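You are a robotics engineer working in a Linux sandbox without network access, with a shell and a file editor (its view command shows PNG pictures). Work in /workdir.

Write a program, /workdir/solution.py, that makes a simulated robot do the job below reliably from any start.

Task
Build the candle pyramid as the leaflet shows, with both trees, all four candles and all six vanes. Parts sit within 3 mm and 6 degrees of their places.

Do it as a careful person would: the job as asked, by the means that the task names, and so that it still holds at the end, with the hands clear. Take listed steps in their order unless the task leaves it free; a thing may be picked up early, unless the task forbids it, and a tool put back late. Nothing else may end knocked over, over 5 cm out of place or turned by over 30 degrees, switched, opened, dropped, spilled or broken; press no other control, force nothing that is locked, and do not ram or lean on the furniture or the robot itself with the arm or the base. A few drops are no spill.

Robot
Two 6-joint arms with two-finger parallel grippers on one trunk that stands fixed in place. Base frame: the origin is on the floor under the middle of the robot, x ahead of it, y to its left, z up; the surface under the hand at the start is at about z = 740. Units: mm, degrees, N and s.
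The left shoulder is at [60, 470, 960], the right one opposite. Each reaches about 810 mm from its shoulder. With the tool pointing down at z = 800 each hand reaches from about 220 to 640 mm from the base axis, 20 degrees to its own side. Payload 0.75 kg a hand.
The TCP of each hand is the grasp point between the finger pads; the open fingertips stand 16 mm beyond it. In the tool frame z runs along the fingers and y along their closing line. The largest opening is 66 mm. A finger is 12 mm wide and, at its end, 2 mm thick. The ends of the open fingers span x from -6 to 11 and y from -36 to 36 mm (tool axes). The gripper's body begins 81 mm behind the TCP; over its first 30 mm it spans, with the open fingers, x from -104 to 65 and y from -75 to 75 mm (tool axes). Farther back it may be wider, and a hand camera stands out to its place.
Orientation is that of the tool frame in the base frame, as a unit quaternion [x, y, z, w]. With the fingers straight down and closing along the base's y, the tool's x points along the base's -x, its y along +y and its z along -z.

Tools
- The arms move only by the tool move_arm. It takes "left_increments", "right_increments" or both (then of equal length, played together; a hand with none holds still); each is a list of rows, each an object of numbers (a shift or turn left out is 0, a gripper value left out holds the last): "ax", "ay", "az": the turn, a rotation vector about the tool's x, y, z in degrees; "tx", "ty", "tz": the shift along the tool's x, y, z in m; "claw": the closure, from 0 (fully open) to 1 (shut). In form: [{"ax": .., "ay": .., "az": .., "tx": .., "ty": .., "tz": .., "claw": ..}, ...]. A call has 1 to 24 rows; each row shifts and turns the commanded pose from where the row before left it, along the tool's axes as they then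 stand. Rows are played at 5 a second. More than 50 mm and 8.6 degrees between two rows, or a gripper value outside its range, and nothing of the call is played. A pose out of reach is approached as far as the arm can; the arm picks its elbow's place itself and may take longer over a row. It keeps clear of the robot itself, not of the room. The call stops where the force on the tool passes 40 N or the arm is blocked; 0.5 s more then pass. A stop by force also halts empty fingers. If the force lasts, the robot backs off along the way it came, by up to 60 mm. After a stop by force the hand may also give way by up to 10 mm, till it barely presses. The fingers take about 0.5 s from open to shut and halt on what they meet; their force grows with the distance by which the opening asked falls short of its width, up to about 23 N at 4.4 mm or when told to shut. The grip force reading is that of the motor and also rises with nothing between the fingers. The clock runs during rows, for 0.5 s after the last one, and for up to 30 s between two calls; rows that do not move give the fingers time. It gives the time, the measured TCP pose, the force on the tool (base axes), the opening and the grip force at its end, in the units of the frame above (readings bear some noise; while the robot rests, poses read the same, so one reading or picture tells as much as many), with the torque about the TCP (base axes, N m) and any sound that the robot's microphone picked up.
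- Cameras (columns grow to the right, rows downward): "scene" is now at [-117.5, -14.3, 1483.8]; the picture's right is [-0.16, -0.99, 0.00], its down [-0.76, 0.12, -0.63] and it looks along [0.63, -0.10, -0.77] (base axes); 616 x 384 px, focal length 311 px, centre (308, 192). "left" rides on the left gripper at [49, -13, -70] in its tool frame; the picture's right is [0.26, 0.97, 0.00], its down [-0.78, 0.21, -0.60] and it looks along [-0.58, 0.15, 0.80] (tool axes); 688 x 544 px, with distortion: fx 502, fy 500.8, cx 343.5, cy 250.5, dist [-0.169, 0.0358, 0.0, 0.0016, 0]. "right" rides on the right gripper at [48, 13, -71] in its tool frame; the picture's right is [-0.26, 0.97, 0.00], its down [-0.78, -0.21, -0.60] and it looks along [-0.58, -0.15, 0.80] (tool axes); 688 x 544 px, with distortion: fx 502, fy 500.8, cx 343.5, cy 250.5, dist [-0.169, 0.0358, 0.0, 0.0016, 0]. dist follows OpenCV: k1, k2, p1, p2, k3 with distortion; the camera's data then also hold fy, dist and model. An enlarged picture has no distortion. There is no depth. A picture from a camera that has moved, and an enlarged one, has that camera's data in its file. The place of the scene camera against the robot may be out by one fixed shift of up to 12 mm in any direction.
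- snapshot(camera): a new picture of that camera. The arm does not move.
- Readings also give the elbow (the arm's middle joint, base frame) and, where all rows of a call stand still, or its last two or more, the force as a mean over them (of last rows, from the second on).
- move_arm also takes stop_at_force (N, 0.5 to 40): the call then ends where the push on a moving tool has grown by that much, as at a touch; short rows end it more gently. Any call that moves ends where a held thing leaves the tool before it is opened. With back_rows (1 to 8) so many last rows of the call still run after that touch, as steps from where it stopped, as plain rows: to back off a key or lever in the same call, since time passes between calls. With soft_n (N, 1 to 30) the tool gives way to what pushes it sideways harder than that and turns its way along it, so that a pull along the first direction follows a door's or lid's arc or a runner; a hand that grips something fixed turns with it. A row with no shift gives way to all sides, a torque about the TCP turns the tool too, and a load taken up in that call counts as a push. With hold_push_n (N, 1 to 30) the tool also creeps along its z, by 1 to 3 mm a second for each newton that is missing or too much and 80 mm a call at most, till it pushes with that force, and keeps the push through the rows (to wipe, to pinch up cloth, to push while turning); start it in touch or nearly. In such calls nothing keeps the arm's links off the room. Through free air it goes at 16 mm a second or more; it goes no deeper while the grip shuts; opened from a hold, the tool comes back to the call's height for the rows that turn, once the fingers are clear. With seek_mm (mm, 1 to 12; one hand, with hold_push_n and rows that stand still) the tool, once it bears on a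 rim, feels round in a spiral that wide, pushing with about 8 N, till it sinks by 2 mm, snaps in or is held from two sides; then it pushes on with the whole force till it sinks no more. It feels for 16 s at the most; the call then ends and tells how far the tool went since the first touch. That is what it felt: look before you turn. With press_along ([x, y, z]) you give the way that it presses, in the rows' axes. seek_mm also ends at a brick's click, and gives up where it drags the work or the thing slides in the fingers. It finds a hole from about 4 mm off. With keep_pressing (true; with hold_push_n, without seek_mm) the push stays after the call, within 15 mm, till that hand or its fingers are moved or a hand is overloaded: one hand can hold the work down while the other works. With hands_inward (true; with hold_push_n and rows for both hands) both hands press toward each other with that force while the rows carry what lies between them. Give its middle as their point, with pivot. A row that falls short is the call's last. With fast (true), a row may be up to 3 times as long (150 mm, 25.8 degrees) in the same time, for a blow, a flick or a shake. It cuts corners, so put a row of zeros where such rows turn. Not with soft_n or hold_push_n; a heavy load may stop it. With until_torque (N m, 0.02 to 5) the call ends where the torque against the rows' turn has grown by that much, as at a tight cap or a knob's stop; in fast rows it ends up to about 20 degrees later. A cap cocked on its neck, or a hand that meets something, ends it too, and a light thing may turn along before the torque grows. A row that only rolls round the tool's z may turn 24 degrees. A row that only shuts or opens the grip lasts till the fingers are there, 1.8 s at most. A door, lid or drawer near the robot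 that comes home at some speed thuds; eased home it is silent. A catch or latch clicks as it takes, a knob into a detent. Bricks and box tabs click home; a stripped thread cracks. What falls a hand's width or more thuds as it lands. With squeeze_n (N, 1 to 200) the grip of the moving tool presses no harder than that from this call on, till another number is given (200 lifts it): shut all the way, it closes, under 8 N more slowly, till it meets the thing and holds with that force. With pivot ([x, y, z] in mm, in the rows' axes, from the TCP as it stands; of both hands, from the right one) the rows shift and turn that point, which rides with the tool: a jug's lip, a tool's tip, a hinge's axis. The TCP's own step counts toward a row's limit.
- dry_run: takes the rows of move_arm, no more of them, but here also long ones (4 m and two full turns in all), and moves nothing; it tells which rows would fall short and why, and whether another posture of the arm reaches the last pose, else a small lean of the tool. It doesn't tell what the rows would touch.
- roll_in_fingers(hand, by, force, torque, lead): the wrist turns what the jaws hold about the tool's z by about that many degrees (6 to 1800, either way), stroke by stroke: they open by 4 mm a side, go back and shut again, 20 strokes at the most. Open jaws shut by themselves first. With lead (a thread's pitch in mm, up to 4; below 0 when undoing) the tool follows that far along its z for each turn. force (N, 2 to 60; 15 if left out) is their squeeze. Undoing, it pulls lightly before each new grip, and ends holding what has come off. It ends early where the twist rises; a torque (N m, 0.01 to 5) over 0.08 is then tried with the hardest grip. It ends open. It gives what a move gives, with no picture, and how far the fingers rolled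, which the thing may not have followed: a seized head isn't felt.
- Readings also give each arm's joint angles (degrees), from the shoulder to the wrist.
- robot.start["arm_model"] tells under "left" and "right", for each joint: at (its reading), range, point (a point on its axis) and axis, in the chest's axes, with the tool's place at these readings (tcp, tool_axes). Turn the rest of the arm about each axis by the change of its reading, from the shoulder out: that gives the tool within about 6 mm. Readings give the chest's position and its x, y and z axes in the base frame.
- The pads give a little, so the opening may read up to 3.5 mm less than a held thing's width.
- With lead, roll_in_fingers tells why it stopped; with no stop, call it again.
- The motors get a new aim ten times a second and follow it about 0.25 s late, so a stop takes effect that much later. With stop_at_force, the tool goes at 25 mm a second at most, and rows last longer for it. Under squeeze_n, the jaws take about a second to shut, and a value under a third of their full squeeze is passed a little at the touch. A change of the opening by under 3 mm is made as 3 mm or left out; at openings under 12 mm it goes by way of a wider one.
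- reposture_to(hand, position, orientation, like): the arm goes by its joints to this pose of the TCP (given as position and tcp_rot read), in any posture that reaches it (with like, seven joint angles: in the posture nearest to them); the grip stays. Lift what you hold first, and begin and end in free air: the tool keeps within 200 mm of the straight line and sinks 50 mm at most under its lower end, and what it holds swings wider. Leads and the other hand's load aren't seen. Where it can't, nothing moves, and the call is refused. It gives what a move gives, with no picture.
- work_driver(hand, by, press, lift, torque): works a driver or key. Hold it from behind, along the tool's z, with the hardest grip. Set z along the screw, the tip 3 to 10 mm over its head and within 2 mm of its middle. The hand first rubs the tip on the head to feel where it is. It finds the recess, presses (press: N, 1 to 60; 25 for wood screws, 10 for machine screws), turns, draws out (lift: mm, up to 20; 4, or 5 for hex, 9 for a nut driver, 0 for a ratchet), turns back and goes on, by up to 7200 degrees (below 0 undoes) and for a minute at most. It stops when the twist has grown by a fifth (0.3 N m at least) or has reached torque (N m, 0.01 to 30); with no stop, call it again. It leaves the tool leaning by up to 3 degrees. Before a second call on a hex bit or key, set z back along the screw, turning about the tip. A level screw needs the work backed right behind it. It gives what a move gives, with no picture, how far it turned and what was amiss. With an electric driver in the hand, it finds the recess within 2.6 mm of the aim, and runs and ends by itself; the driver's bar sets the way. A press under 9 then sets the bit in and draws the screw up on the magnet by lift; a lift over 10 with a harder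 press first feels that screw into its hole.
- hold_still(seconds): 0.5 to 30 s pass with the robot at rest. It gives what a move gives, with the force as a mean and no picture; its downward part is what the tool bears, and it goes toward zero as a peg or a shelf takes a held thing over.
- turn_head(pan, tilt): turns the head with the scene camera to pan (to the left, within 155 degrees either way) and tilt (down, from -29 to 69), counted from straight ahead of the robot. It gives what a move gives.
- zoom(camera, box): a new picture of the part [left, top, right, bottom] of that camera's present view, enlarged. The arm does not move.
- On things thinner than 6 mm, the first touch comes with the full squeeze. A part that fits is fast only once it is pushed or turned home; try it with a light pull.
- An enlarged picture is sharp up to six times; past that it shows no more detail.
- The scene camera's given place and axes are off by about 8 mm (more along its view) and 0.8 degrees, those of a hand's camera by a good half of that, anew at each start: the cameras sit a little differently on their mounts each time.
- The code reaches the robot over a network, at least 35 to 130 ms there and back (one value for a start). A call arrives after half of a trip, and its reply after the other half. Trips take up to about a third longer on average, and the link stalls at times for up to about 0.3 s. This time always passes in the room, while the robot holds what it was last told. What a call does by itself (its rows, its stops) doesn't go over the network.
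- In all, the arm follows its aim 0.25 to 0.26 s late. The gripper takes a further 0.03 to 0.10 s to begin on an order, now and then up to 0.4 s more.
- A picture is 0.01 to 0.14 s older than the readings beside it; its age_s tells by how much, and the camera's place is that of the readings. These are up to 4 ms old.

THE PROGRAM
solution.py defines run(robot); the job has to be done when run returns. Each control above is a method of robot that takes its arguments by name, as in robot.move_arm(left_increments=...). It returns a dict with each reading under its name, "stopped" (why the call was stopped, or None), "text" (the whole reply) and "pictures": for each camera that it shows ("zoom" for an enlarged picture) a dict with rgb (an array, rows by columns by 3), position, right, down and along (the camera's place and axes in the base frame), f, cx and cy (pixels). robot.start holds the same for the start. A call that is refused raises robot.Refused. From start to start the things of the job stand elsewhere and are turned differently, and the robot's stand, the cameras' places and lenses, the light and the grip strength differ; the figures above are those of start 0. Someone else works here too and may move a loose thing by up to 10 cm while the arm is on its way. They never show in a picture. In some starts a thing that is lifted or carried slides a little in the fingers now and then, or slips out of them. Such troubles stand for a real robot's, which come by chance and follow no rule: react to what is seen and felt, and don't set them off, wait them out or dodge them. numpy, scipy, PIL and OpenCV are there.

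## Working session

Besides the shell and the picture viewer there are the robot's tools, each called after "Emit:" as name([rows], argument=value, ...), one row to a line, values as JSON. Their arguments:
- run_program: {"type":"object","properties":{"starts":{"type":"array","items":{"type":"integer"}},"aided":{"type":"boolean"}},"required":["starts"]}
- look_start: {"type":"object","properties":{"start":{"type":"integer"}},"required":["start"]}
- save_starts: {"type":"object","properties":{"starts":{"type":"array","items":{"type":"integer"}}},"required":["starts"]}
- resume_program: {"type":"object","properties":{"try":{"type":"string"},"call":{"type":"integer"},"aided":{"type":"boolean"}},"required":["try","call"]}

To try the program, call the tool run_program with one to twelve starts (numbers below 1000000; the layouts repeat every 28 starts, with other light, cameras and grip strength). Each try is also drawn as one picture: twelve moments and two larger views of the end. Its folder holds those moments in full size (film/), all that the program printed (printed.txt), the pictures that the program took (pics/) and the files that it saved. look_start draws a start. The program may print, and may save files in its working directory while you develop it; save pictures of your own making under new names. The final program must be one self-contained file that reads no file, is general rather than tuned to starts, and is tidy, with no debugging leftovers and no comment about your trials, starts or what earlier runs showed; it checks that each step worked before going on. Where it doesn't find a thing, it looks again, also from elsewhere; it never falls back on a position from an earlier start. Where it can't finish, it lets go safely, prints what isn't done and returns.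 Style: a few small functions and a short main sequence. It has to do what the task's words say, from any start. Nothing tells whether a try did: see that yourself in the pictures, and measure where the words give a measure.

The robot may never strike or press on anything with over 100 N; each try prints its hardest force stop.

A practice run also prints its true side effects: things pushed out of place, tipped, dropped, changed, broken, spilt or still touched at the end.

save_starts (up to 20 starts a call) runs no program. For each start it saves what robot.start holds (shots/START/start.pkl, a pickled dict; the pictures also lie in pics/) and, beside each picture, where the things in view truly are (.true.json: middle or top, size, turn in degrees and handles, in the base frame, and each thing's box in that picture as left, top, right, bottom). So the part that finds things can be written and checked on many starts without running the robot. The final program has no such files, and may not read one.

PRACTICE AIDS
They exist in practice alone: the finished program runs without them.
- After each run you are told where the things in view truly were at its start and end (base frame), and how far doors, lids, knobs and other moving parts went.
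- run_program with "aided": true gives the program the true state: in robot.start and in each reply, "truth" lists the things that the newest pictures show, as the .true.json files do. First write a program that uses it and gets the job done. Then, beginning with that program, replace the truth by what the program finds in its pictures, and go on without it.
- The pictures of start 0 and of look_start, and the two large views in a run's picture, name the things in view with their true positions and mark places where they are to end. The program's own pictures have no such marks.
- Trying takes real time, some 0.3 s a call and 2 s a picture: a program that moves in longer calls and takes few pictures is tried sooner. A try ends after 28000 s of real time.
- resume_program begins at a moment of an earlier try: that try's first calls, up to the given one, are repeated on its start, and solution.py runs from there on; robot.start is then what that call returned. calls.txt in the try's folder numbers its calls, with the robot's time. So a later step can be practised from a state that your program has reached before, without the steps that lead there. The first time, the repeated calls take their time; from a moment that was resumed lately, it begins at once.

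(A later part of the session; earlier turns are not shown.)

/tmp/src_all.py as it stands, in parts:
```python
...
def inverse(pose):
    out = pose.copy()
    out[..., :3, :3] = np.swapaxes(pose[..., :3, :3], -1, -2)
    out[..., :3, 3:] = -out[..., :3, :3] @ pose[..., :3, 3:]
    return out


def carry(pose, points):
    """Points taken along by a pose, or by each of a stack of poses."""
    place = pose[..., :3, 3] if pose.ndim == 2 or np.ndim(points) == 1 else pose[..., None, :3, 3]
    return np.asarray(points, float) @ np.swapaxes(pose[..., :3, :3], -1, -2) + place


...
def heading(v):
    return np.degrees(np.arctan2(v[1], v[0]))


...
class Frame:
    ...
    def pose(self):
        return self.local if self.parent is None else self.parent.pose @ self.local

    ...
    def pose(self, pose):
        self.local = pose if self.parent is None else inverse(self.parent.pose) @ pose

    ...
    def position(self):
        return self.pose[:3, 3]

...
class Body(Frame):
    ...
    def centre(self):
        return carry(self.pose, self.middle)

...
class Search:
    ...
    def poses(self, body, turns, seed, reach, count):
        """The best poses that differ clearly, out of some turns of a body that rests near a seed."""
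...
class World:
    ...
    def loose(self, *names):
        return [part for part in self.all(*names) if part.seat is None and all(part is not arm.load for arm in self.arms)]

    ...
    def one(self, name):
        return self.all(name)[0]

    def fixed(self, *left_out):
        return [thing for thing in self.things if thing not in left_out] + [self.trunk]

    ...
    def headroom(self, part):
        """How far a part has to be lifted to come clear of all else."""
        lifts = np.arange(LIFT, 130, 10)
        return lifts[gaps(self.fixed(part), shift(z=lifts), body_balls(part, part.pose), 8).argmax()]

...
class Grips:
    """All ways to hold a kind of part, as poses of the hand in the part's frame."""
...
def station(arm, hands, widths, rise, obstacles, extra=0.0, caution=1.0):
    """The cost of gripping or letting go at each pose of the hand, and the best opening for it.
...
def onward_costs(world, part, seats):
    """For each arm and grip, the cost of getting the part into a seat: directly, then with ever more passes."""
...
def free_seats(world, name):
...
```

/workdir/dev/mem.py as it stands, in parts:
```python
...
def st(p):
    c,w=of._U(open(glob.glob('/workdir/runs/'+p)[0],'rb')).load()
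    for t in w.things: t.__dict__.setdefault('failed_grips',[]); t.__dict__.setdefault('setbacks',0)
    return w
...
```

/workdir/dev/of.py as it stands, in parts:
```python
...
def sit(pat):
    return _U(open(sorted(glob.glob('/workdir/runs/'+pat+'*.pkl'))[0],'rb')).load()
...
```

```bash
cd /workdir; cat src/e_kin.py src/f_arm.py src/g_route.py src/i_find.py
```

```text
# ---------------------------------------------------------------- arm geometry

SIDES = {"left": -1, "right": 1}
UPPER_ARM, CRANK, FOREARM, HAND = np.hypot(60, 300), np.degrees(np.arctan2(60, 300)), 300.0, 200.0
LOWEST_JOINTS = np.array([-170.0, -100, 17, -170, 9, -170])
HIGHEST_JOINTS = np.array([170.0, 68.5, 150, 170, 122, 170])


class Linkage:
    """The links and joints of an arm, from its shoulder out."""

    def __init__(self, side):
        self.side, self.shoulder = side, shift(60, -470 * SIDES[side], 960)

    def links(self, q):
        """The pose after each joint, and last that of the tool."""
        s, q = SIDES[self.side], np.moveaxis(q, -1, 0)
        steps = [self.shoulder @ turn("z", s * q[0]), turn("y", q[1]), shift(60, 0, 300) @ turn("y", q[2]),
                 shift(z=FOREARM) @ turn("z", s * q[3]), turn("y", q[4]), turn("z", s * q[5]), shift(z=HAND)]
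        return list(itertools.accumulate(steps, np.matmul))

    def tool(self, q):
        return self.links(q)[-1]

    def jacobian(self, q, point):
        """The nudge of a frame at a point of the hand for one degree of each joint."""
        poses = self.links(q)[:6]
        axes = np.array([p[:3, 1] if k in (1, 2, 4) else SIDES[self.side] * p[:3, 2] for k, p in enumerate(poses)])
        return np.c_[np.radians(np.cross(axes, [point - p[:3, 3] for p in poses])), axes].T

    def joints_for(self, poses):
        """Joint angles for tool poses, with the elbow up and the wrist bent forward; not a number if too far."""
        s, poses = SIDES[self.side], inverse(self.shoulder) @ poses
        x, y, z = np.moveaxis(poses[..., :3, 3] - HAND * poses[..., :3, 2], -1, 0)
        waist, out = np.arctan2(y, x), np.hypot(x, y)
        with np.errstate(invalid="ignore"):
            elbow = np.arccos((out ** 2 + z ** 2 - UPPER_ARM ** 2 - FOREARM ** 2) / (2 * UPPER_ARM * FOREARM))
        lean = np.arctan2(out, z) - np.arctan2(FOREARM * np.sin(elbow), UPPER_ARM + FOREARM * np.cos(elbow))
        cw, sw, cf, sf = np.cos(waist), np.sin(waist), np.cos(lean + elbow), np.sin(lean + elbow)
        forearm = np.array([[cw * cf, sw * cf, -sf], [-sw, cw, 0 * cw], [cw * sf, sw * sf, cf]])
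        wrist = np.moveaxis(forearm, (0, 1), (-2, -1)) @ poses[..., :3, :3]
        q = [s * waist, lean, elbow, s * np.arctan2(wrist[..., 1, 2], wrist[..., 0, 2]),
             np.arccos(np.clip(wrist[..., 2, 2], -1, 1)), s * np.arctan2(wrist[..., 2, 1], -wrist[..., 2, 0])]
        return np.degrees(np.stack(q, -1)) + [0, -CRANK, CRANK, 0, 0, 0]

    def read(self, reply):
        """The joint angles of a reply, refined by the tool's pose, which is read more finely."""
        q, pose = np.delete(reply[self.side + "_joint angles"], 2), shift(*reply[self.side + "_position"])
        pose[:3, :3] = Rotation.from_quat(reply[self.side + "_tcp_rot"]).as_matrix()
        trust = np.array([0.3, 0.3, 0.3, 0.8, 0.8, 0.8])
        slopes = np.vstack([trust[:, None] * self.jacobian(q, pose[:3, 3]), np.eye(6)])
        return q + np.linalg.lstsq(slopes, np.r_[trust * offset(pose, self.tool(q)), np.zeros(6)], rcond=None)[0]


# ---------------------------------------------------------------- arms

WIDEST, GIVE = 66.0, 4.5
FINGERTIP = np.array([3.5, 0.0, 16.0])


def gripper_bodies(opening, parent=None):
    return [Body("palm", SHAPES["palm"], np.eye(4), parent),
            Body("finger", SHAPES["left finger"], shift(y=opening / 2), parent),
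            Body("finger", SHAPES["right finger"], shift(y=-opening / 2), parent)]


class Stance(Frame):
    """A hand as it stood at one reading, with its camera and its gripper."""

    def __init__(self, arm, joints, opening):
        super().__init__(np.eye(4))
        self.arm, self.joints, self.drift = arm, joints, arm.stance.drift if arm.stance else np.zeros(6)
        self.camera = Frame(arm.mount, self)
        self.gripper = gripper_bodies(opening, self)
        poses = arm.true.links(joints + arm.errors)
        self.bodies = self.gripper + [Body("link", SHAPES["upper arm"], poses[1]), Body("link", SHAPES["forearm"], poses[2])]
        self.update()

    def update(self):
        self.local = nudged(self.arm.true.tool(self.joints + self.arm.errors), self.drift)
        self.camera.local = self.arm.mount


class Friction:
    """Learns how far each joint trails its command.

    The lag is a sum of an unknown offset of the commanded pose, a sag under the arm's weight, half of
    the friction's band against the way that the joint moves, and a rest that changes with the posture.
    After a great surprise the offset is learnt anew, as the robot shifts a command that it cannot reach.
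    """
    NOISE = np.array([0.06, 0.09, 0.16, 0.17, 0.15, 0.18])

    def __init__(self, linkage, joints):
        self.linkage, self.anchor = linkage, linkage.tool(joints)[:3, 3]
        self.state = np.r_[np.zeros(6), np.ones(7), np.zeros(6)]
        self.doubt = np.diag(np.r_[3, 3, 10, 1, 1, 0.4, 0.1, np.full(6, 0.15), self.NOISE / 2] ** 2)

    def terms(self, q, ways):
        poses = self.linkage.links(q)
        masses = [poses[2][:3, 3], poses[3][:3, 3], carry(poses[6], [-15, 0, -110]), poses[6][:3, 3]]
        elbow, wrist, hand, tool = (self.linkage.jacobian(q, point) for point in masses)
        weight = elbow[2] * [0, 0.033, 0, 0, 0, 0] + wrist[2] * [0, 0.116, 0.116, 0, 0, 0] + 0.163 * hand[2]
        band = np.abs(weight) * [0, 0.3, 0.15, 0, 0, 0] + [0.14, 0.05, 0.18, 0.16, 0.2, 0.15]
        return np.c_[np.linalg.solve(tool, lever(masses[3] - self.anchor)), weight * [0, 0.48, 0.26, 1.74, 1.14, 0],
                     np.diag(ways * band), np.eye(6)]

    def lag(self, q, ways):
        return self.terms(q, ways) @ self.state

    def learn(self, q, ways, lag, travel):
        fading = np.exp(-0.03 - travel / 20)
        self.state[-6:] *= fading
        self.doubt[-6:] *= fading
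        self.doubt[:, -6:] *= fading
        self.doubt[-6:, -6:] += np.diag((1 - fading ** 2) * (0.7 * self.NOISE) ** 2)
        worst = np.max(np.abs(ways * (lag - self.lag(q, ways))) / self.NOISE)
        print(f"   surprise {worst:.1f} travel {travel:.0f}") if worst > 9 else 0  #D
        self.doubt[:6, :6] += np.clip((worst / 6) ** 2 - 1, 0, 25) * spread(2, 0.5)
        for k, terms, seen, noise, way in zip(range(-6, 0), self.terms(q, ways), lag, self.NOISE, ways):
            surprise = abs(way) * (seen - terms @ self.state)
            self.doubt[k, k] += max(surprise ** 2 / 4 - terms @ self.doubt @ terms - noise ** 2, 0)
            gain = abs(way) * self.doubt @ terms / (terms @ self.doubt @ terms + noise ** 2)
            self.state += gain * surprise
            self.doubt -= np.outer(gain, terms @ self.doubt)


class Arm:
    """Knows where its hand truly is, and leads it there against the friction in the joints."""

    def __init__(self, robot, side, reply, shot):
        self.robot, self.side = robot, side
        self.load = self.stance = self.other = None
        self.nominal, self.true, self.errors = Linkage(side), Linkage(side), np.zeros(6)
        self.mount = inverse(self.nominal.tool(self.nominal.read(reply))) @ camera_pose(shot)
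        self.rest = self.nominal.joints_for(shift(280, -540 * SIDES[side], 1100) @ turn("y", 180))
        self.note(reply)
        self.start_afresh()

    def start_afresh(self):
        """Takes the present pose for the commanded one, which the robot does not tell."""
        self.command, self.friction = self.stance.joints, Friction(self.nominal, self.stance.joints)

    @property
    def pose(self):
        return self.stance.pose

    @property
    def joints(self):
        return self.stance.joints + self.errors

    def note(self, reply):
        self.opening, self.force = reply[self.side + "_opening"], np.array(reply[self.side + "_contact_force"])
        self.stance = Stance(self, self.nominal.read(reply), self.opening)
        if self.load is not None:
            self.load.parent = self.stance

    def joints_at(self, poses):
        """The true joint angles that put the hand at poses near its present one."""
        spin = Rotation.from_rotvec(-self.stance.drift[3:], degrees=True).as_matrix()
        poses = np.array(poses)
        poses[..., :3, :3], poses[..., :3, 3] = spin @ poses[..., :3, :3], poses[..., :3, 3] - self.stance.drift[:3]
        return self.true.joints_for(poses)

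    def rows_to(self, command, stride, ease=False):
        way = np.linspace(self.command, command, 7)
        poses = self.nominal.tool(way)
        steps = np.array([offset(b, a) for a, b in zip(poses, poses[1:])])
        count = int(6 * max(np.linalg.norm(steps[:, :3], axis=1).max() / stride,
                            np.linalg.norm(steps[:, 3:], axis=1).max() / 7.5, np.abs(way[1] - way[0]).max() / 11)) + 1
        shares = np.r_[np.arange(count), [count - 0.45, count - 0.15] if ease and count > 1 else [], count] / count
        poses, self.command = self.nominal.tool(way[0] + shares[:, None] * (command - way[0])), command
        steps = [offset(inverse(a) @ b, np.eye(4)) / [1000, 1000, 1000, 1, 1, 1] for a, b in zip(poses, poses[1:])]
        return [dict(zip(("tx", "ty", "tz", "ax", "ay", "az"), step.tolist())) for step in steps]

    def play(self, rows):
        for first in range(0, len(rows), 24):
            reply = self.robot.move_arm(**{self.side + "_increments": rows[first:first + 24]})
            self.note(reply)
            self.other.note(reply)
            if reply["stopped"]:
                self.start_afresh()
                raise Trouble(f"the {self.side} arm was stopped: {reply['stopped']}")

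    def follow(self, path, free=True, stride=42.0):
        """Goes through joint angles. In free air it learns how the joints trail."""
        if not np.isfinite(path).all():
            raise Trouble(f"the {self.side} arm cannot reach there")
        rows, start = [], self.stance.joints
        last, path = start, np.array(path) - self.errors
        for k, joints in enumerate(path):
            ways = np.sign(joints - last) * (np.abs(joints - last) > (0.025, 0.025, 0.04, 0.1, 0.1, 0.1))
            rows += self.rows_to(joints + self.friction.lag(joints, ways), stride, k == len(path) - 1)
            last = np.where(ways, joints, last)
        self.play(rows + [{}, {}])
        now = self.stance.joints
        if np.linalg.norm(offset(*self.nominal.tool(np.array([now, path[-1]]))) * [1, 1, 1, 5, 5, 5]) > 45:
            self.start_afresh()
            raise Trouble(f"the {self.side} arm did not get where it was sent")
        if free:
            self.friction.learn(now, ways, self.command - now, np.abs(now - start).max())

    def line(self, goal, stride=8.0, free=True):
        """Goes straight to a pose near by."""
        step = offset(goal, self.pose)
        count = int(max(np.linalg.norm(step[:3]) / stride, np.linalg.norm(step[3:]) / 4)) + 1
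        self.follow(self.joints_at([nudged(self.pose, step * (k + 1) / count) for k in range(count)]), free)

    def miss(self, goal, point=(0, 0, 0)):
        """The nudge about a point of the hand that is still wanting."""
        return offset(goal @ shift(*point), self.pose @ shift(*point))

    def settle(self, goal, point=(0, 0, 0), slack=(1.0, 1.0, 1.2), free=True):
        """Goes to a pose near by, and again if a point of the hand misses its place by more than the slack."""
        for _ in range(4):
            self.line(goal, free=free)
            print(f"      feed settle miss {self.miss(goal, point).round(1)}")  #D
            if np.linalg.norm(self.miss(goal, point)[:3] / slack) < 1:
                break

    def feed(self, goal, way, point=(0, 0, 0), beyond=0.0, patience=3):
        """Steps along a way to a goal, or presses a little beyond it; gives how far short of the goal it stays.

        Where the hand or its load is held up, it keeps pressing lightly and works round the line in a small spiral.
        """
        aim = short = self.miss(goal, point)[:3] @ way
        aside, stalls = np.zeros(3), 0
        for step in (3, 2.5, 2.5, *[4] * 60):
            aim, before = max(aim - step, short - GIVE - min(stalls, 4) / 2, -beyond), short
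            stir = 0.5 * np.sqrt(max(stalls - 1, 0)) * np.cross(way, turn("z", 137.5 * stalls)[:3, 0])
            self.line(shift(*aside + stir - way * aim) @ goal, free=False)
            miss = self.miss(goal, point)[:3]
            short = miss @ way
            print(f"      feed aim {aim:.1f} miss {self.miss(goal, point).round(1)} F {self.force}")  #D
            stalls = stalls + 1 if before - short < 0.7 and short - aim > 1.5 else 0
            aside = aside + 0.7 * (miss + stir - way * short) if short - aim > 1.8 else aside / 2
            if stalls > (patience if short > 2.5 else 1) or (aim == -beyond and short < 1.4):
                break
        return short

    def has_lost_load(self):
        return self.load is not None and self.opening < min(self.held_opening - 1.0, 1.5)

    def check_load(self):
        if self.has_lost_load():
            raise Trouble(f"the {self.load.name} has slipped out of the fingers")

    def open_to(self, opening):
        self.play([{"claw": float(np.clip(1 - opening / WIDEST, 0, 1))}])


class Calibration:
    """The errors of an arm's joint readings, its camera's mount and its shoulder, as the unknown of a fit."""
    covariance = block_diag(2.5 ** 2 * np.eye(6), spread(3.5, 0.5), spread(3.5, [0.3, 0.3, 0.01]))

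    def __init__(self, arm):
        self.arm, self.home, self.stances = arm, arm.mount, {}

    def add(self, stance, camera, doubt):
        """Takes in where the camera was found to be at one more stance."""
        self.stances[stance] = camera, np.diag(doubt ** -2.0)
        for _ in range(3):
            normal = np.linalg.inv(self.covariance)
            push = -normal @ self.strain()
            for each, (seen, weight) in self.stances.items():
                each.update()
                slopes = self.effect(each)
                normal += slopes.T @ weight @ slopes
                push += slopes.T @ weight @ offset(seen, each.camera.pose)
            self.move(np.linalg.solve(normal, push))

    def effect(self, stance):
        """The nudge of the camera at a stance for a unit of each error."""
        eye, axes, linkage = stance.camera.position, stance.pose[:3, :3], self.arm.true
        return np.c_[linkage.jacobian(stance.joints + self.arm.errors, eye), block_diag(axes, axes),
                     lever(eye - linkage.shoulder[:3, 3])]

    def strain(self):
        arm = self.arm
        return np.r_[arm.errors, offset(arm.mount, self.home), offset(arm.true.shoulder, arm.nominal.shoulder)]

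    def slopes(self, outline):
        stance = outline.picture.camera.parent
        if stance not in self.stances:
            return np.zeros((len(outline.points), len(self.covariance)))
        return outline.gradient(stance.camera) @ self.effect(stance)

    def move(self, step):
        arm = self.arm
        arm.errors, arm.mount = arm.errors + step[:6], nudged(arm.mount, step[6:12])
        arm.true.shoulder = nudged(arm.true.shoulder, step[12:])
        for stance in {*self.stances, arm.stance}:
            stance.update()


class Drift:
    """What is left of the error of one stance, as the unknown of a fit."""

    def __init__(self, stance, covariance):
        self.stance, self.covariance = stance, covariance

    def strain(self):
        return self.stance.drift

    def slopes(self, outline):
        return outline.gradient(self.stance)

    def move(self, step):
        self.stance.drift = self.stance.drift + step
        self.stance.update()


# ---------------------------------------------------------------- moving without touching

STANDOFF, LIFT, HOVER = 50.0, 35.0, 18.0


def finger_balls():
    """Balls (x, y, z, radius) that fill a finger."""
    balls, z = [], 14.5
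    while z > -70:
        left, right, inner, outer = (np.interp(z, FINGER[:, 0], column) for column in FINGER[:, 1:].T)
        radius = (outer - inner) / 2
        count = int((right - left - 2 * radius) / max(1.4 * radius, 3)) + 2
        balls += [(x, inner + radius, z, radius) for x in np.linspace(left + radius, right - radius, count)]
        z -= max(1.1 * radius, 3)
    return np.array(balls)


FINGER_BALLS = finger_balls()
PALM_BALLS = np.array([*((x, y, -86, 18) for x in (-8, 8) for y in np.linspace(-63, 63, 7)),
                       *((x, y, -83, 15) for x in (32, 52) for y in (-13, 13)),
                       (-12, 0, -110, 36), (0, 0, -150, 39), (0, 0, -195, 40), (-60, 0, -120, 31), (-90, 0, -114, 31)])
HAND_BALLS = np.vstack([FINGER_BALLS, FINGER_BALLS * [1, -1, 1, 1], PALM_BALLS])
SPREADING = np.outer(np.repeat([0.5, -0.5, 0], [len(FINGER_BALLS), len(FINGER_BALLS), len(PALM_BALLS)]), [0, 1, 0, 0])
FOREARM_BALLS = np.array([(0, 0, z, 44) for z in range(60, 281, 44)])


def hand_balls(opening):
    return HAND_BALLS + np.multiply.outer(opening, SPREADING)


def body_balls(body, pose):
    """Small balls that cover a body at a pose."""
    axes = [np.linspace(a, b, int((b - a) / 7) + 2) for a, b in zip(body.corners.min(0) + 2, body.corners.max(0) - 2)]
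    points = np.stack(np.meshgrid(*axes), -1).reshape(-1, 3)
    points = points[np.min([solid.distance(points) for solid in body.solids], 0) < 2]
    return np.c_[carry(pose, points), np.full(len(points), 2.5)]


def burden(arm, wider=0.0):
    """Balls that cover a hand and what it holds."""
    load = [] if arm.load is None else [body_balls(arm.load, arm.load.local)]
    return np.vstack([hand_balls(arm.opening + wider), *load])


def room_at(arm, joints, balls, obstacles, limit=15.0):
    """The free room round the balls of a hand and its forearm, for each set of joint angles."""
    poses = arm.true.links(joints)
    return np.minimum(gaps(obstacles, poses[-1], balls, limit), gaps(obstacles, poses[2], FOREARM_BALLS, limit))


def awkwardness(joints):
    """Grows from zero as joints come near the ends of their ranges; endless beyond them."""
    spare = np.minimum(joints - LOWEST_JOINTS, HIGHEST_JOINTS - joints)
    cost = np.sum(np.maximum(1 - spare / [20, 9, 22, 70, 22, 50], 0) ** 2, -1)
    return np.where(np.all(spare > 0, -1), cost, np.inf)


def ways_round(start, goal):
    """Paths in joint angles: the straight one, then ever higher and more crooked ones."""
    yield [goal]
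    rise, chance = np.array([0, -1.0, 0, 0, 0, 0]), np.random.default_rng(0)
    for lift in (5, 10, 17, 25, 35):
        yield [(start + goal) / 2 + lift * rise, goal]
        yield [start + lift * rise, goal]
        yield [goal + lift * rise, goal]
        yield [start + lift * rise, goal + lift * rise, goal]
    for wide in np.linspace(5, 30, 60):
        yield [*(q + 20 * rise + wide * chance.normal(size=6) * [0.5, 0.5, 0.7, 1, 1, 1] for q in (start, goal)), goal]


def direct_route(arm, start, goal, balls, obstacles, margin):
    """A path that keeps the margin from all obstacles, except as far as its ends are nearer to them; or none."""
    ends = room_at(arm, np.array([start, goal]), balls, obstacles, margin)
    for path in ways_round(start, goal):
        if len(path) > 1 and not np.isfinite(awkwardness(np.array(path[:-1]))).all():
            continue
        steps = np.vstack([np.linspace(a, b, int(np.abs(b - a) @ [10, 10, 8, 4, 4, 2] / 14) + 2)
                           for a, b in zip([start, *path], path)])
        tips = arm.true.tool(steps)[:, :3, 3]
        needed = np.minimum(*(end - 2 + 0.3 * np.linalg.norm(tips - tip, axis=1) for end, tip in zip(ends, tips[[0, -1]])))
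        needed = np.minimum(needed, margin - 0.1)
        if all(np.all(room_at(arm, steps[k::4], balls, obstacles, margin) >= needed[k::4]) for k in range(min(4, len(steps)))):
            return path
    return None


def way_out(arm, joints, balls, obstacles):
    """The roomiest way of short shifts that leads a hand out of a narrow place, in joint angles."""
    shifts = shift(*np.array(list(itertools.product((-14, 0, 14), repeat=3))).T)
    ways = [[joints]]
    for _ in range(9):
        ends = arm.true.joints_for(chain(shifts, arm.true.tool(np.array([way[-1] for way in ways]))))
        ways = [way + [end] for way, end in zip(ways * len(shifts), ends) if np.isfinite(awkwardness(end))] or ways
        ways = np.array(ways)[np.unique(np.array(ways)[:, -1].round(2), axis=0, return_index=True)[1]]
        rooms = room_at(arm, ways[:, 1:], balls, obstacles, 45)
        ways = [list(way) for way in ways[np.argsort(-2 * rooms.min(1) - rooms[:, -1])[:8]]]
        if rooms[:, -1].max() > 40:
            break
    return ways[0][1:]


def route(arm, start, goal, balls, obstacles, margin):
    """A free path between two postures, by a way out of either if they are hemmed in."""
    path = direct_route(arm, start, goal, balls, obstacles, margin)
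    if path is not None:
        return path
    out, back = (way_out(arm, end, balls, obstacles) for end in (start, goal))
    path = direct_route(arm, out[-1], back[-1], balls, obstacles, 0.7 * margin) if out and back else None
    if path is None:
        raise Trouble(f"there is no free way for the {arm.side} arm")
    return out + path + back[-2::-1] + [goal]


def viewpoints(arm, point, distance, obstacles, margin):
    """Joint angles with free room round them from which the hand's camera looks at a point."""
    cameras = chain(shift(*point), turn("z", np.arange(0, 360, 24)), turn("y", 180 - np.array([8, 22, 36, 50, 64])),
                    turn("z", np.arange(0, 360, 30)), turn("x", 4) @ shift(z=-distance))
    joints = arm.true.joints_for(cameras @ inverse(arm.mount))
    joints = joints[awkwardness(joints) < 0.25]
    return joints[room_at(arm, joints, hand_balls(WIDEST), obstacles, margin) >= margin] if len(joints) else joints


# ---------------------------------------------------------------- finding loose parts

COUNTS = {name: len(seats) for name, (_, seats, _) in STEPS.items()}
# For each part: its telling material, the size of that patch, and the least area in mm2 that it must explain.
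LOOKS = {"turntable": (WHITE, 25, 1500), "hub": (WOOD, 14, 700), "beam": (RED, 12, 900), "tree": (GREEN, 8, 200),
         "vane": (PALE, 12, 450), "candle": (RED, 7, 150), "post": (WOOD, 9, 400), "shaft": (PALE, 7, 300)}
# Turns of a part that change its silhouette only a little.
LOOKALIKES = {"turntable": turn("z", np.arange(12, 180, 12)), "hub": turn("z", np.arange(10, 60, 10)),
              "beam": shift(z=6) @ turn("x", [-40, -20, 20, 40]) @ shift(z=-6),
              "vane": shift(z=6.6) @ turn("x", [-30, 30, 180]) @ shift(z=-6.6)}


def attitudes(name):
    """Turns that cover the ways in which a part may stand or lie."""
    if name == "vane":
        return chain(turn("z", np.arange(0, 360, 12)), turn("y", [-22, 0, 22]), turn("x", np.arange(13, 360, 30)))
    if name == "beam":
        return chain(turn("z", np.arange(0, 180, 5)), turn("x", [0, 45, 90, 135]))
    return np.r_[turn("y", [0, 180]), chain(turn("z", np.arange(0, 360, 12)), turn("y", [15, 50, 90, 115]))]


def guesses(search, body, seeds, count):
    """Likely poses of a body near some seeds, with the area that each explains."""
    axes = "xyz" if body.name in ("vane", "beam") else "xy"
    return [search.polish(body, pose, axes) for seed in seeds
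            for _, pose in search.poses(body, attitudes(body.name), seed, 0.7 * body.radius, count)]


def find_parts(world, picture, name, count):
    """Adds up to so many parts of a kind to the world, where the picture shows something unexplained."""
    if not count:
        return []
    material, size, least = LOOKS[name]
    search, body = Search(picture, world.things + picture.grippers, 2, world.top), Body(name, SHAPES[name], np.eye(4))
    found, poses = [], []
    for _ in range(2):
        if len(found) < count:
            poses += [pose for _, pose in guesses(search, body, search.seeds(material, size, count - len(found) + 3), 2)]
        while poses and len(found) < count:
            area, pose = best(search.match(body, pose, 4) for pose in poses)
            if area < least:
                break
            found.append(world.add(name, pose))
            search.explain(found[-1])
            print(f"   found {name} area {area:.0f} at {found[-1].centre.round()} tilt {angle_between(pose[:3, 2], UP):.0f}")  #D
    return found


def triangulate(searches, body, pose, reach):
    """The pose shifted to where the sight lines of its best matches in several pictures meet."""
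    centre = carry(pose, body.middle)
    normal, push = 0.01 * np.eye(3), np.zeros(3)
    for search in searches:
        area, matched = search.match(body, pose, reach)
        if area > LOOKS[body.name][2] / 3:
            there = carry(matched, body.middle)
            sight = unit(there - search.picture.camera.position)
            across = np.eye(3) - np.outer(sight, sight)
            normal, push = normal + across, push + across @ (there - centre)
    return shift(*np.linalg.solve(normal, push)) @ pose


def merit(searches, body, outlines):
    """How well a body explains the pictures, by the area that it covers and the edges that it follows."""
    total = sum(search.match(body, body.pose, 0)[0] for search in searches) / 8
    for outline in outlines:
        share, hits = agreement([outline])
        total += outline.spacing * (hits - 0.5 * (hits / share - hits if hits else np.sum(~outline.hidden)))
    return total


def searches_for(world, part, pictures):
    others = [thing for thing in world.things if thing is not part]
    return [Search(p, others + p.grippers, max(1, round(p.scale(part.centre) * 1.4))) for p in pictures if in_view(p, part)]


def try_pose(world, part, pose, searches, looseness):
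    """Fits a part to the pictures from one pose on; gives the merit, the share of agreeing edges and the pose."""
    part.pose = pose
    outlines = fit([search.picture for search in searches], [part], world.things, [Loose(part, looseness)], (8, 5, 3, 2))
    return merit(searches, part, outlines), agreement(outlines)[0], part.pose


def identify(world, part, pictures):
    """Finds the pose of a part that lies about where it was thought to, whichever way up; gives how sure that is."""
    searches, poses = searches_for(world, part, pictures), [part.pose]
    for search in searches:
        eye = search.picture.camera.position
        ray = unit(part.centre - eye)[None]
        poses += [pose for _, pose in guesses(search, part, eye + ray * cast(search.grounds, eye, ray)[0], 4)]
    poses = [triangulate(searches, part, triangulate(searches, part, pose, 25), 8) for pose in poses]
    tried = [try_pose(world, part, pose, searches, spread(8, 12)) for pose in poses]
    tried += [try_pose(world, part, best(tried)[2] @ twist, searches, spread(8, 12)) for twist in LOOKALIKES.get(part.name, ())]
    score, share, part.pose = best(tried)
    rival = max((other for other, _, pose in tried if apart(part, pose, part.pose) > 12), default=0)
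    print(f"   identify {part.name} share {share:.2f} merit {score:.0f}/{rival:.0f} at {part.centre.round(1)} tilt {angle_between(part.pose[:3, 2], UP):.0f}")  #D
    return share * (0.8 if rival > 0.93 * score else 1)
```

```bash
cd /workdir; cat dev/sp2.py dev/mem.py dev/of.py dev/ovs.py dev/v.sh dev/rec.py build.sh; ls runs/037_start103 runs/037_start127 runs/037_start135
```

```text
from mem import *
g=Grips('vane')
def d(k): p=g.poses[k]; return f"{p[:3,3].round().astype(int)}z{p[:3,2].round(1)}"
for s in sys.argv[1:]:
    a,b=s.split(':'); w=st(f'036_start{a}/state_vane{b}.pkl'); hub=w.one('hub'); home=hub.pose
    p=(w.loose('vane') or [w.add('vane',shift(0,0,0))])[0]; seat=free_seats(w,'vane')[0]
    print(s,'hub',hub.position.round(),'part',p.centre.round(),p.pose[:3,0].round(1),p.pose[:3,2].round(1))
    for arm in w.arms:
        c=station(arm,(p.pose@g.poses)[None],g.widths,w.headroom(p),w.fixed(p),g.drawbacks)[0][0]; print('  pick',arm.side,[(c[k].round(1),d(k)) for k in np.argsort(c)[:2]],np.isfinite(c).sum())
        r=[]
        for off in (-60,-30,0,30,60):
            hub.pose=home@turn('z',heading(arm.true.shoulder[:3,3]-hub.position)-heading((home@seat.local)[:,0])+off)
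            c=placing(w,arm,p,[seat],g.poses,g.widths)[0][0]; k=c.argmin(); r.append(f"{off}: {c[k]:.1f} {d(k)} n{(c<4).sum()}")
        print('  place',arm.side,' | '.join(r))
import of,resource,tracemalloc
from of import *
def st(p):
    c,w=of._U(open(glob.glob('/workdir/runs/'+p)[0],'rb')).load()
    for t in w.things: t.__dict__.setdefault('failed_grips',[]); t.__dict__.setdefault('setbacks',0)
    return w
if __name__=='__main__':
  tracemalloc.start()
  def T(name,f):
    tracemalloc.reset_peak(); t=time.time(); r=f(); print(name,round(time.time()-t,1),'s',tracemalloc.get_traced_memory()[1]//1e6,'MB',resource.getrusage(0).ru_maxrss//1000); return r
  w=st('032_start59/state_post2.pkl'); T('candle',lambda:pick_plan(w,w.loose('candle'),free_seats(w,'candle')))
  T('beam',lambda:pick_plan(w,w.loose('beam'),free_seats(w,'beam')))
  w=st('032_start59/state_vane1.pkl'); T('vane',lambda:pick_plan(w,w.loose('vane'),free_seats(w,'vane')))
  for v in w.loose('vane')[:2]: T('hook',lambda:hook_plan(w,v))
  T('view',lambda:viewpoints(w.arms[0],w.one('hub').position,220,w.fixed(),30))
"offline: current source + saved situations"
import glob,sys,os,time,pickle,json
from PIL import Image
exec(compile(''.join(open(f).read() for f in sorted(glob.glob('/workdir/src/*.py')))+open('/workdir/dev/rec.py').read(),'/tmp/src_all.py','exec'),globals())
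open('/tmp/src_all.py','w').write(''.join(open(f).read() for f in sorted(glob.glob('/workdir/src/*.py')))+open('/workdir/dev/rec.py').read())
_show=show
def show(*a,**k): pass
def sit(pat):
    return _U(open(sorted(glob.glob('/workdir/runs/'+pat+'*.pkl'))[0],'rb')).load()
def truth(s): return [t for t in (lambda j: j if isinstance(j,list) else j['things'])(json.load(open(f'/workdir/shots/{s%28}/pics/000_scene.true.json')))]
def draw(pic,outlines,scale=1,crop=None,gain=1.3):
    im=np.clip(pic.rgb*gain,0,255).astype(np.uint8)
    if scale!=1: im=cv2.resize(im,None,fx=scale,fy=scale,interpolation=cv2.INTER_CUBIC)
    allp=[]
    for o in outlines:
        if o.picture is not pic: continue
        px=o.pixels(); allp.append(px); lim=np.hypot(1.1,0.3*pic.scale(o.body.centre))
        for p,mm,ww,h in zip(px,o.misses(),o.weight,o.hidden):
            c=(0,255,0) if ww>0 and abs(mm)<lim else (255,255,0) if h else (255,0,255) if ww==0 else (0,160,255)
            q=np.rint((p+0.5)*scale-0.5).astype(int)
            if 0<=q[0]<im.shape[1]-1 and 0<=q[1]<im.shape[0]-1: im[q[1]:q[1]+2,q[0]:q[0]+2]=c
    if crop and allp:
        P=np.vstack(allp)*scale; a=np.maximum(P.min(0)-crop,0).astype(int); b=(P.max(0)+crop).astype(int); im=im[a[1]:b[1],a[0]:b[0]]
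    return im
def sheet(ims,out='/workdir/pics/a.png',width=1900,maxh=1200):
    x=y=h=0; pos=[]
    for im in ims:
        if x+im.shape[1]>width and x: x=0;y+=h;h=0
        pos.append((x,y)); x+=im.shape[1]+2; h=max(h,im.shape[0]+2)
    W=max(p[0]+i.shape[1] for p,i in zip(pos,ims)); M=Image.new('RGB',(W,y+h))
    for p,i in zip(pos,ims): M.paste(Image.fromarray(i),p)
    if M.height>maxh: M=M.resize((int(M.width*maxh/M.height),maxh),Image.LANCZOS)
    M.save(out)
"ovs.py RUNGLOB PATTERN... : sheet of overlay jpgs"
import sys,glob,numpy as np
from PIL import Image,ImageDraw
fs=[f for p in sys.argv[2:] for f in sorted(glob.glob(f'/workdir/runs/{sys.argv[1]}*/ov/{p}*.jpg'))]
ims=[Image.open(f) for f in fs]; k=1 if len(ims)<3 else .75
ims=[i.resize((int(i.width*k),int(i.height*k)),Image.LANCZOS) for i in ims]
x=y=0; pos=[]
for i in ims:
    if x and x+i.width>2100: x=0;y+=i.height+2
    pos.append((x,y)); x+=i.width+4
M=Image.new('RGB',(max(p[0]+i.width for p,i in zip(pos,ims)),y+ims[0].height))
for p,i,f in zip(pos,ims,fs): ImageDraw.Draw(i).text((3,3),f.split('/')[-1],fill=(255,255,0)); M.paste(i,p)
M.save('/workdir/pics/a.png'); print(len(fs),M.size)
#!/bin/bash
# v.sh RUNGLOB FROMPATTERN [N] : condensed log
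grep -v "^      feed" /workdir/runs/$1*/out.txt | sed -n "/$2/,\$p" | grep -v "inspect .* share 0.[6-9]" | sed -e 's/  */ /g' -e 's/\[ /[/g' -e 's/ \]/]/g' | head -${3:-60} | cut -c1-150
# ---- dev recorder
import pickle as _pk, time as _tm, traceback as _tb
np.set_printoptions(precision=2,suppress=True,linewidth=220)
class Rec:
    def __init__(s,robot):
        s._r=robot; s.start=robot.start; s.Refused=robot.Refused; s.log=[s._strip('start',{},robot.start)]; s.tag=None
    def _strip(s,name,k,r):
        d={a:b for a,b in r.items() if a!='pictures'}
        d['call']=name; d['args']=k; d['tag']=getattr(s,'tag',None) if 'tag' in s.__dict__ else None; return d
    def __getattr__(s,name):
        def f(**k):
            if len(s.log)>2000 or len(s.log)%20==0 and open('out.txt').read().count('Setback')>9: raise KeyError('dev stop')
            r=getattr(s._r,name)(**k); s.log.append(s._strip(name,k,r)); return r
        return f
    def save(s): _pk.dump(s.log,open('log.pkl','wb'))
def recorded(fn):
    def run(robot):
        r=Rec(robot); t=_tm.process_time()
        so=_sys.stdout; _sys.stdout=f=open('out.txt','w',buffering=1)
        try: fn(r)
        except Exception: _tb.print_exc(file=f)
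        finally:
            _sys.stdout=so; f.close(); r.save(); L=open('out.txt').read().splitlines()
            print('\n'.join([l[:110] for l in L if l.startswith('Setback')][:6]+[l[:150] for l in L[-1:]])); print('calls',len(r.log),'cpu',round(_tm.process_time()-t),'MB',__import__('resource').getrusage(0).ru_maxrss//1000)
    return run
import sys as _sys, types as _ty, os as _os
_m=_ty.ModuleType('sol'); _sys.modules['sol']=_m
for _k,_v in list(globals().items()):
    if isinstance(_v,type) and _v.__module__==Rec.__module__ and _k!='Rec': _v.__module__='sol'; setattr(_m,_k,_v)
class _P(_pk.Pickler):
    def persistent_id(s,o):
        if isinstance(o,Rec): return ('robot',)
        if isinstance(o,np.ndarray) and o.ndim==3 and o.size>300000: return ('rgb',cv2.imencode('.png',np.clip(o+.5,0,255).astype(np.uint8),[cv2.IMWRITE_PNG_COMPRESSION,1])[1].tobytes())
        if isinstance(o,list):
            for k,v in SHAPES.items():
                if o is v: return ('shape',k)
class _U(_pk.Unpickler):
    robot=None
    def persistent_load(s,p): return s.robot if p[0]=='robot' else SHAPES[p[1]] if p[0]=='shape' else cv2.imdecode(np.frombuffer(p[1],np.uint8),1).astype(np.float32)
world_of=[None]
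def callno(w): world_of[0]=w; return len(w.robot.log)-1+getattr(w,'call0',0)
def dump_state(w,name):
    _P(open(f'state_{name}.pkl','wb')).dump((callno(w),w)); print('STATE',name,'call',callno(w))
def restore_state(robot,path):
    u=_U(open(path,'rb')); u.robot=robot; c,w=u.load(); w.call0=c; return w
def show(w,tag,pictures,focus=None):
    import os; os.makedirs('ov',exist_ok=True); ims=[]; t0=_tm.process_time()
    for p in pictures:
        im=np.clip(p.rgb*1.3,0,255).astype(np.uint8); eye=p.camera.position; bodies=w.things+p.grippers
        for b in bodies:
            if not in_view(p,b) or b.name in('leaflet','link','palm') or (focus is not None and np.linalg.norm(b.centre-focus.centre)>b.radius+focus.radius+20): continue
            X=carry(b.pose,np.vstack([s.edges(carry(inverse(b.pose),eye),5/p.scale(b.centre)) for s in b.solids])[:,:3]); X=X[(X-eye)@p.camera.pose[:3,2]>20]; X=X[p.shows(p.project(X))]
            if not len(X): continue
            X=X[cast([o for o in bodies if in_view(p,o)],eye,unit(X-eye))[0]>np.linalg.norm(X-eye,axis=1)-2]; q=np.rint(p.project(X)).astype(int)
            for a,c in ((0,0),(0,1),(1,0),(1,1)): im[q[:,1]+a,q[:,0]+c]=(0,255,255) if b is focus else (255,0,255)
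        ims.append(cv2.resize(im,None,fx=480/im.shape[0],fy=480/im.shape[0],interpolation=cv2.INTER_AREA))
    _P(open(f"ov/{callno(w):04d}_{tag}.pkl",'wb')).dump((w,pictures,focus))
    cv2.imwrite(f"ov/{callno(w):04d}_{tag}.jpg",np.hstack([cv2.resize(i,(i.shape[1],480)) for i in ims])[...,::-1],[cv2.IMWRITE_JPEG_QUALITY,88])
#!/bin/bash
# build.sh MODS [tail.py] : dev build; "build.sh final" : the deliverable
cd /workdir
if [ "$1" = final ]; then cat src/*.py | grep -v "#D$" > solution.py; else cat src/[$1]_*.py dev/rec.py $2 > solution.py; echo "run=recorded(run)" >> solution.py; fi
python -c "import ast;ast.parse(open('solution.py').read())" && wc -l solution.py
runs/037_start103:
calls.txt
film
film.png
log.pkl
out.txt
ov
pics
printed.txt
solution.py
state_beam1.pkl
state_calibrated.pkl
state_candle1.pkl
state_candle2.pkl
state_candle3.pkl
state_candle4.pkl
state_hub1.pkl
state_post1.pkl
state_post2.pkl
state_shaft1.pkl
state_tree1.pkl
state_tree2.pkl
state_turntable1.pkl
state_vane1.pkl
state_vane2.pkl
state_vane3.pkl
state_vane4.pkl

runs/037_start127:
calls.txt
film
film.png
log.pkl
out.txt
ov
pics
printed.txt
solution.py
state_beam1.pkl
state_calibrated.pkl
state_candle1.pkl
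state_candle2.pkl
state_candle3.pkl
state_candle4.pkl
state_hub1.pkl
state_post1.pkl
state_post2.pkl
state_shaft1.pkl
state_tree1.pkl
state_tree2.pkl
state_turntable1.pkl
state_vane1.pkl
state_vane2.pkl
state_vane3.pkl
state_vane4.pkl
state_vane5.pkl

runs/037_start135:
calls.txt
film
film.png
log.pkl
out.txt
ov
pics
printed.txt
solution.py
state_beam1.pkl
state_calibrated.pkl
state_candle1.pkl
state_candle2.pkl
state_candle3.pkl
state_candle4.pkl
state_hub1.pkl
state_post1.pkl
state_post2.pkl
state_shaft1.pkl
state_tree1.pkl
state_tree2.pkl
state_turntable1.pkl
state_vane1.pkl
state_vane2.pkl
state_vane3.pkl
state_vane4.pkl
state_vane5.pkl
```

View /workdir/runs/037_start127/film.png

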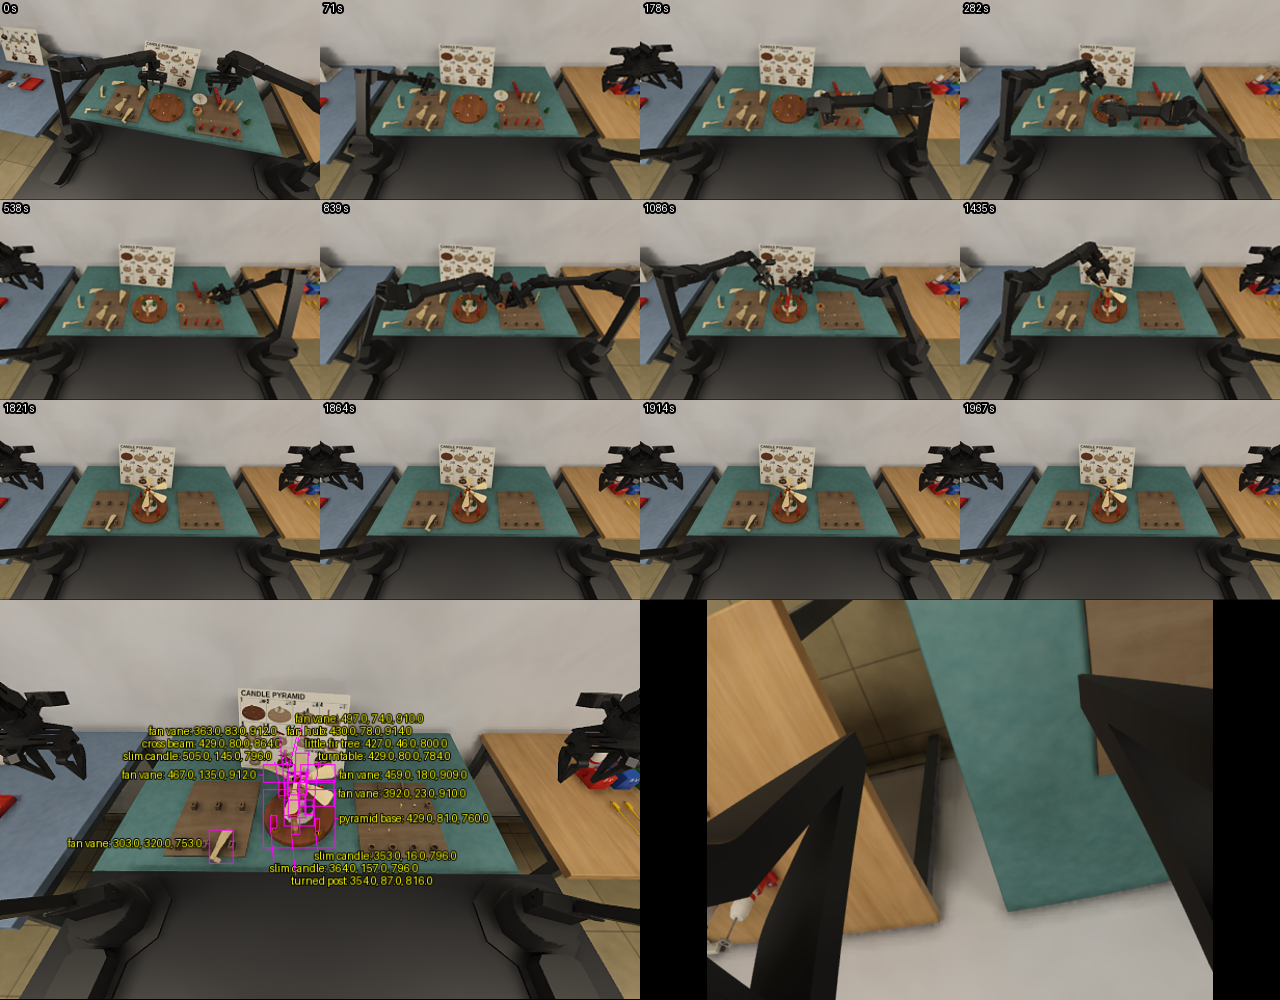

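```bash
cd /workdir/dev; cat > sp3.py <<'E'
from mem import *
g=Grips('vane')
def d(k): p=g.poses[k]; return f"{p[:3,3].round().astype(int)}z{p[:3,2].round(1)}"
for s in sys.argv[1:]:
    w=sit(s)[0] if '/ov/' in s else st(s); hub=w.one('hub'); home=hub.pose
    seats=free_seats(w,'vane')
    print(s,'hub',hub.position.round(),'slots',[round(heading(x.pose[:,0])) for x in seats],'tray',w.one('tray').position.round(),round(heading(w.one('tray').pose[:,0])))
    for p in w.loose('vane'):
      print(' part',p.position.round(),p.centre.round(),'x',p.pose[:3,0].round(2),'z',p.pose[:3,2].round(2),'in tray',carry(inverse(w.one('tray').pose),p.position).round(),'headroom',w.headroom(p))
      on=list(itertools.islice(onward_costs(w,p,seats),3))
      for arm in w.arms:
        c=station(arm,(p.pose@g.poses)[None],g.widths,w.headroom(p),w.fixed(p),g.drawbacks)[0][0]; print('  pick',arm.side,np.isfinite(c).sum(),[(c[k].round(1),d(k),[o[arm][k].round(1) for o in on]) for k in np.argsort(c)[:3] if c[k]<np.inf])
        print('     onward finite',[np.isfinite(o[arm]).sum() for o in on],[o[arm].min().round(1) for o in on])
E
python sp3.py 037_start127/state_vane5.pkl 037_start135/state_vane5.pkl 037_start103/state_vane4.pkl "037_start103/ov/1264" 2>&1 | sed 's/np.float64//g; s/np.int64//g'; ls ../runs/037_start103/ov | tail -12 | tr '\n' ' '
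```

```text
037_start127/state_vane5.pkl hub [432.  74. 887.] slots [116] tray [299. 364. 740.] -90
 part [258. 326. 752.] [305. 314. 752.] x [ 0.97 -0.23  0.01] z [0.18 0.75 0.64] in tray [ 38. -42.  12.] headroom 35.0
  pick left 0 []
     onward finite [(70), (70), (362)] [(0.1), (0.1), (0.1)]
  pick right 0 []
     onward finite [(0), (355), (355)] [(inf), (3.6), (3.6)]
037_start135/state_vane5.pkl hub [542. -67. 887.] slots [32] tray [451. 269. 739.] -90
 part [744. 291. 753.] [770. 332. 749.] x [ 0.52  0.85 -0.07] z [-0.62  0.43  0.65] in tray [-22. 293.  14.] headroom 35.0
  pick left 0 []
     onward finite [(4), (77), (269)] [(12.5), (4.6), (4.6)]
  pick right 0 []
     onward finite [(7), (243), (358)] [(1.1), (1.1), (1.1)]
037_start103/state_vane4.pkl hub [520.  -2. 887.] slots [21, 81] tray [345. 323. 740.] -89
 part [632. 141. 757.] [583. 142. 753.] x [-1.    0.01 -0.09] z [ 0.08  0.49 -0.87] in tray [184. 285.  18.] headroom 35.0
  pick left 0 []
     onward finite [(31), (89), (353)] [(0.5), (0.5), (0.5)]
  pick right 0 []
     onward finite [(8), (303), (362)] [(3.3), (3.3), (3.3)]
037_start103/ov/1264 hub [520.  -2. 887.] slots [21, 82] tray [345. 323. 740.] -89
 part [538. 182. 752.] [489. 181. 753.] x [-1.   -0.01  0.01] z [-0.01  0.74 -0.68] in tray [143. 192.  13.] headroom 35.0
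  pick left 0 []
     onward finite [(31), (89), (353)] [(0.5), (0.5), (0.5)]
  pick right 0 []
     onward finite [(7), (303), (362)] [(3.6), (3.6), (3.6)]
 part [  68. -662.  809.] [ 102. -638.  783.] x [ 0.67  0.49 -0.56] z [-0.57 -0.13 -0.81] in tray [ 983. -286.   74.] headroom 95.0
  pick left 0 []
     onward finite [(31), (89), (353)] [(0.5), (0.5), (0.5)]
  pick right 43 [((0.5), '[2 0 7]z[0.9 0.  0.5]', [(inf), (7.9), (7.9)]), ((0.8), '[2 0 3]z[0.9 0.  0.5]', [(inf), (8.1), (8.1)]), ((0.8), '[6 0 1]z[0.9 0.  0.5]', [(inf), (8.4), (8.4)])]
     onward finite [(7), (303), (362)] [(3.6), (3.6), (3.6)]
1260_stock.jpg 1260_stock.pkl 1264_locate_vane.jpg 1264_locate_vane.pkl 1275_stock.jpg 1275_stock.pkl 1279_locate_vane.jpg 1279_locate_vane.pkl 1290_stock.jpg 1290_stock.pkl 1294_locate_vane.jpg 1294_locate_vane.pkl 
```

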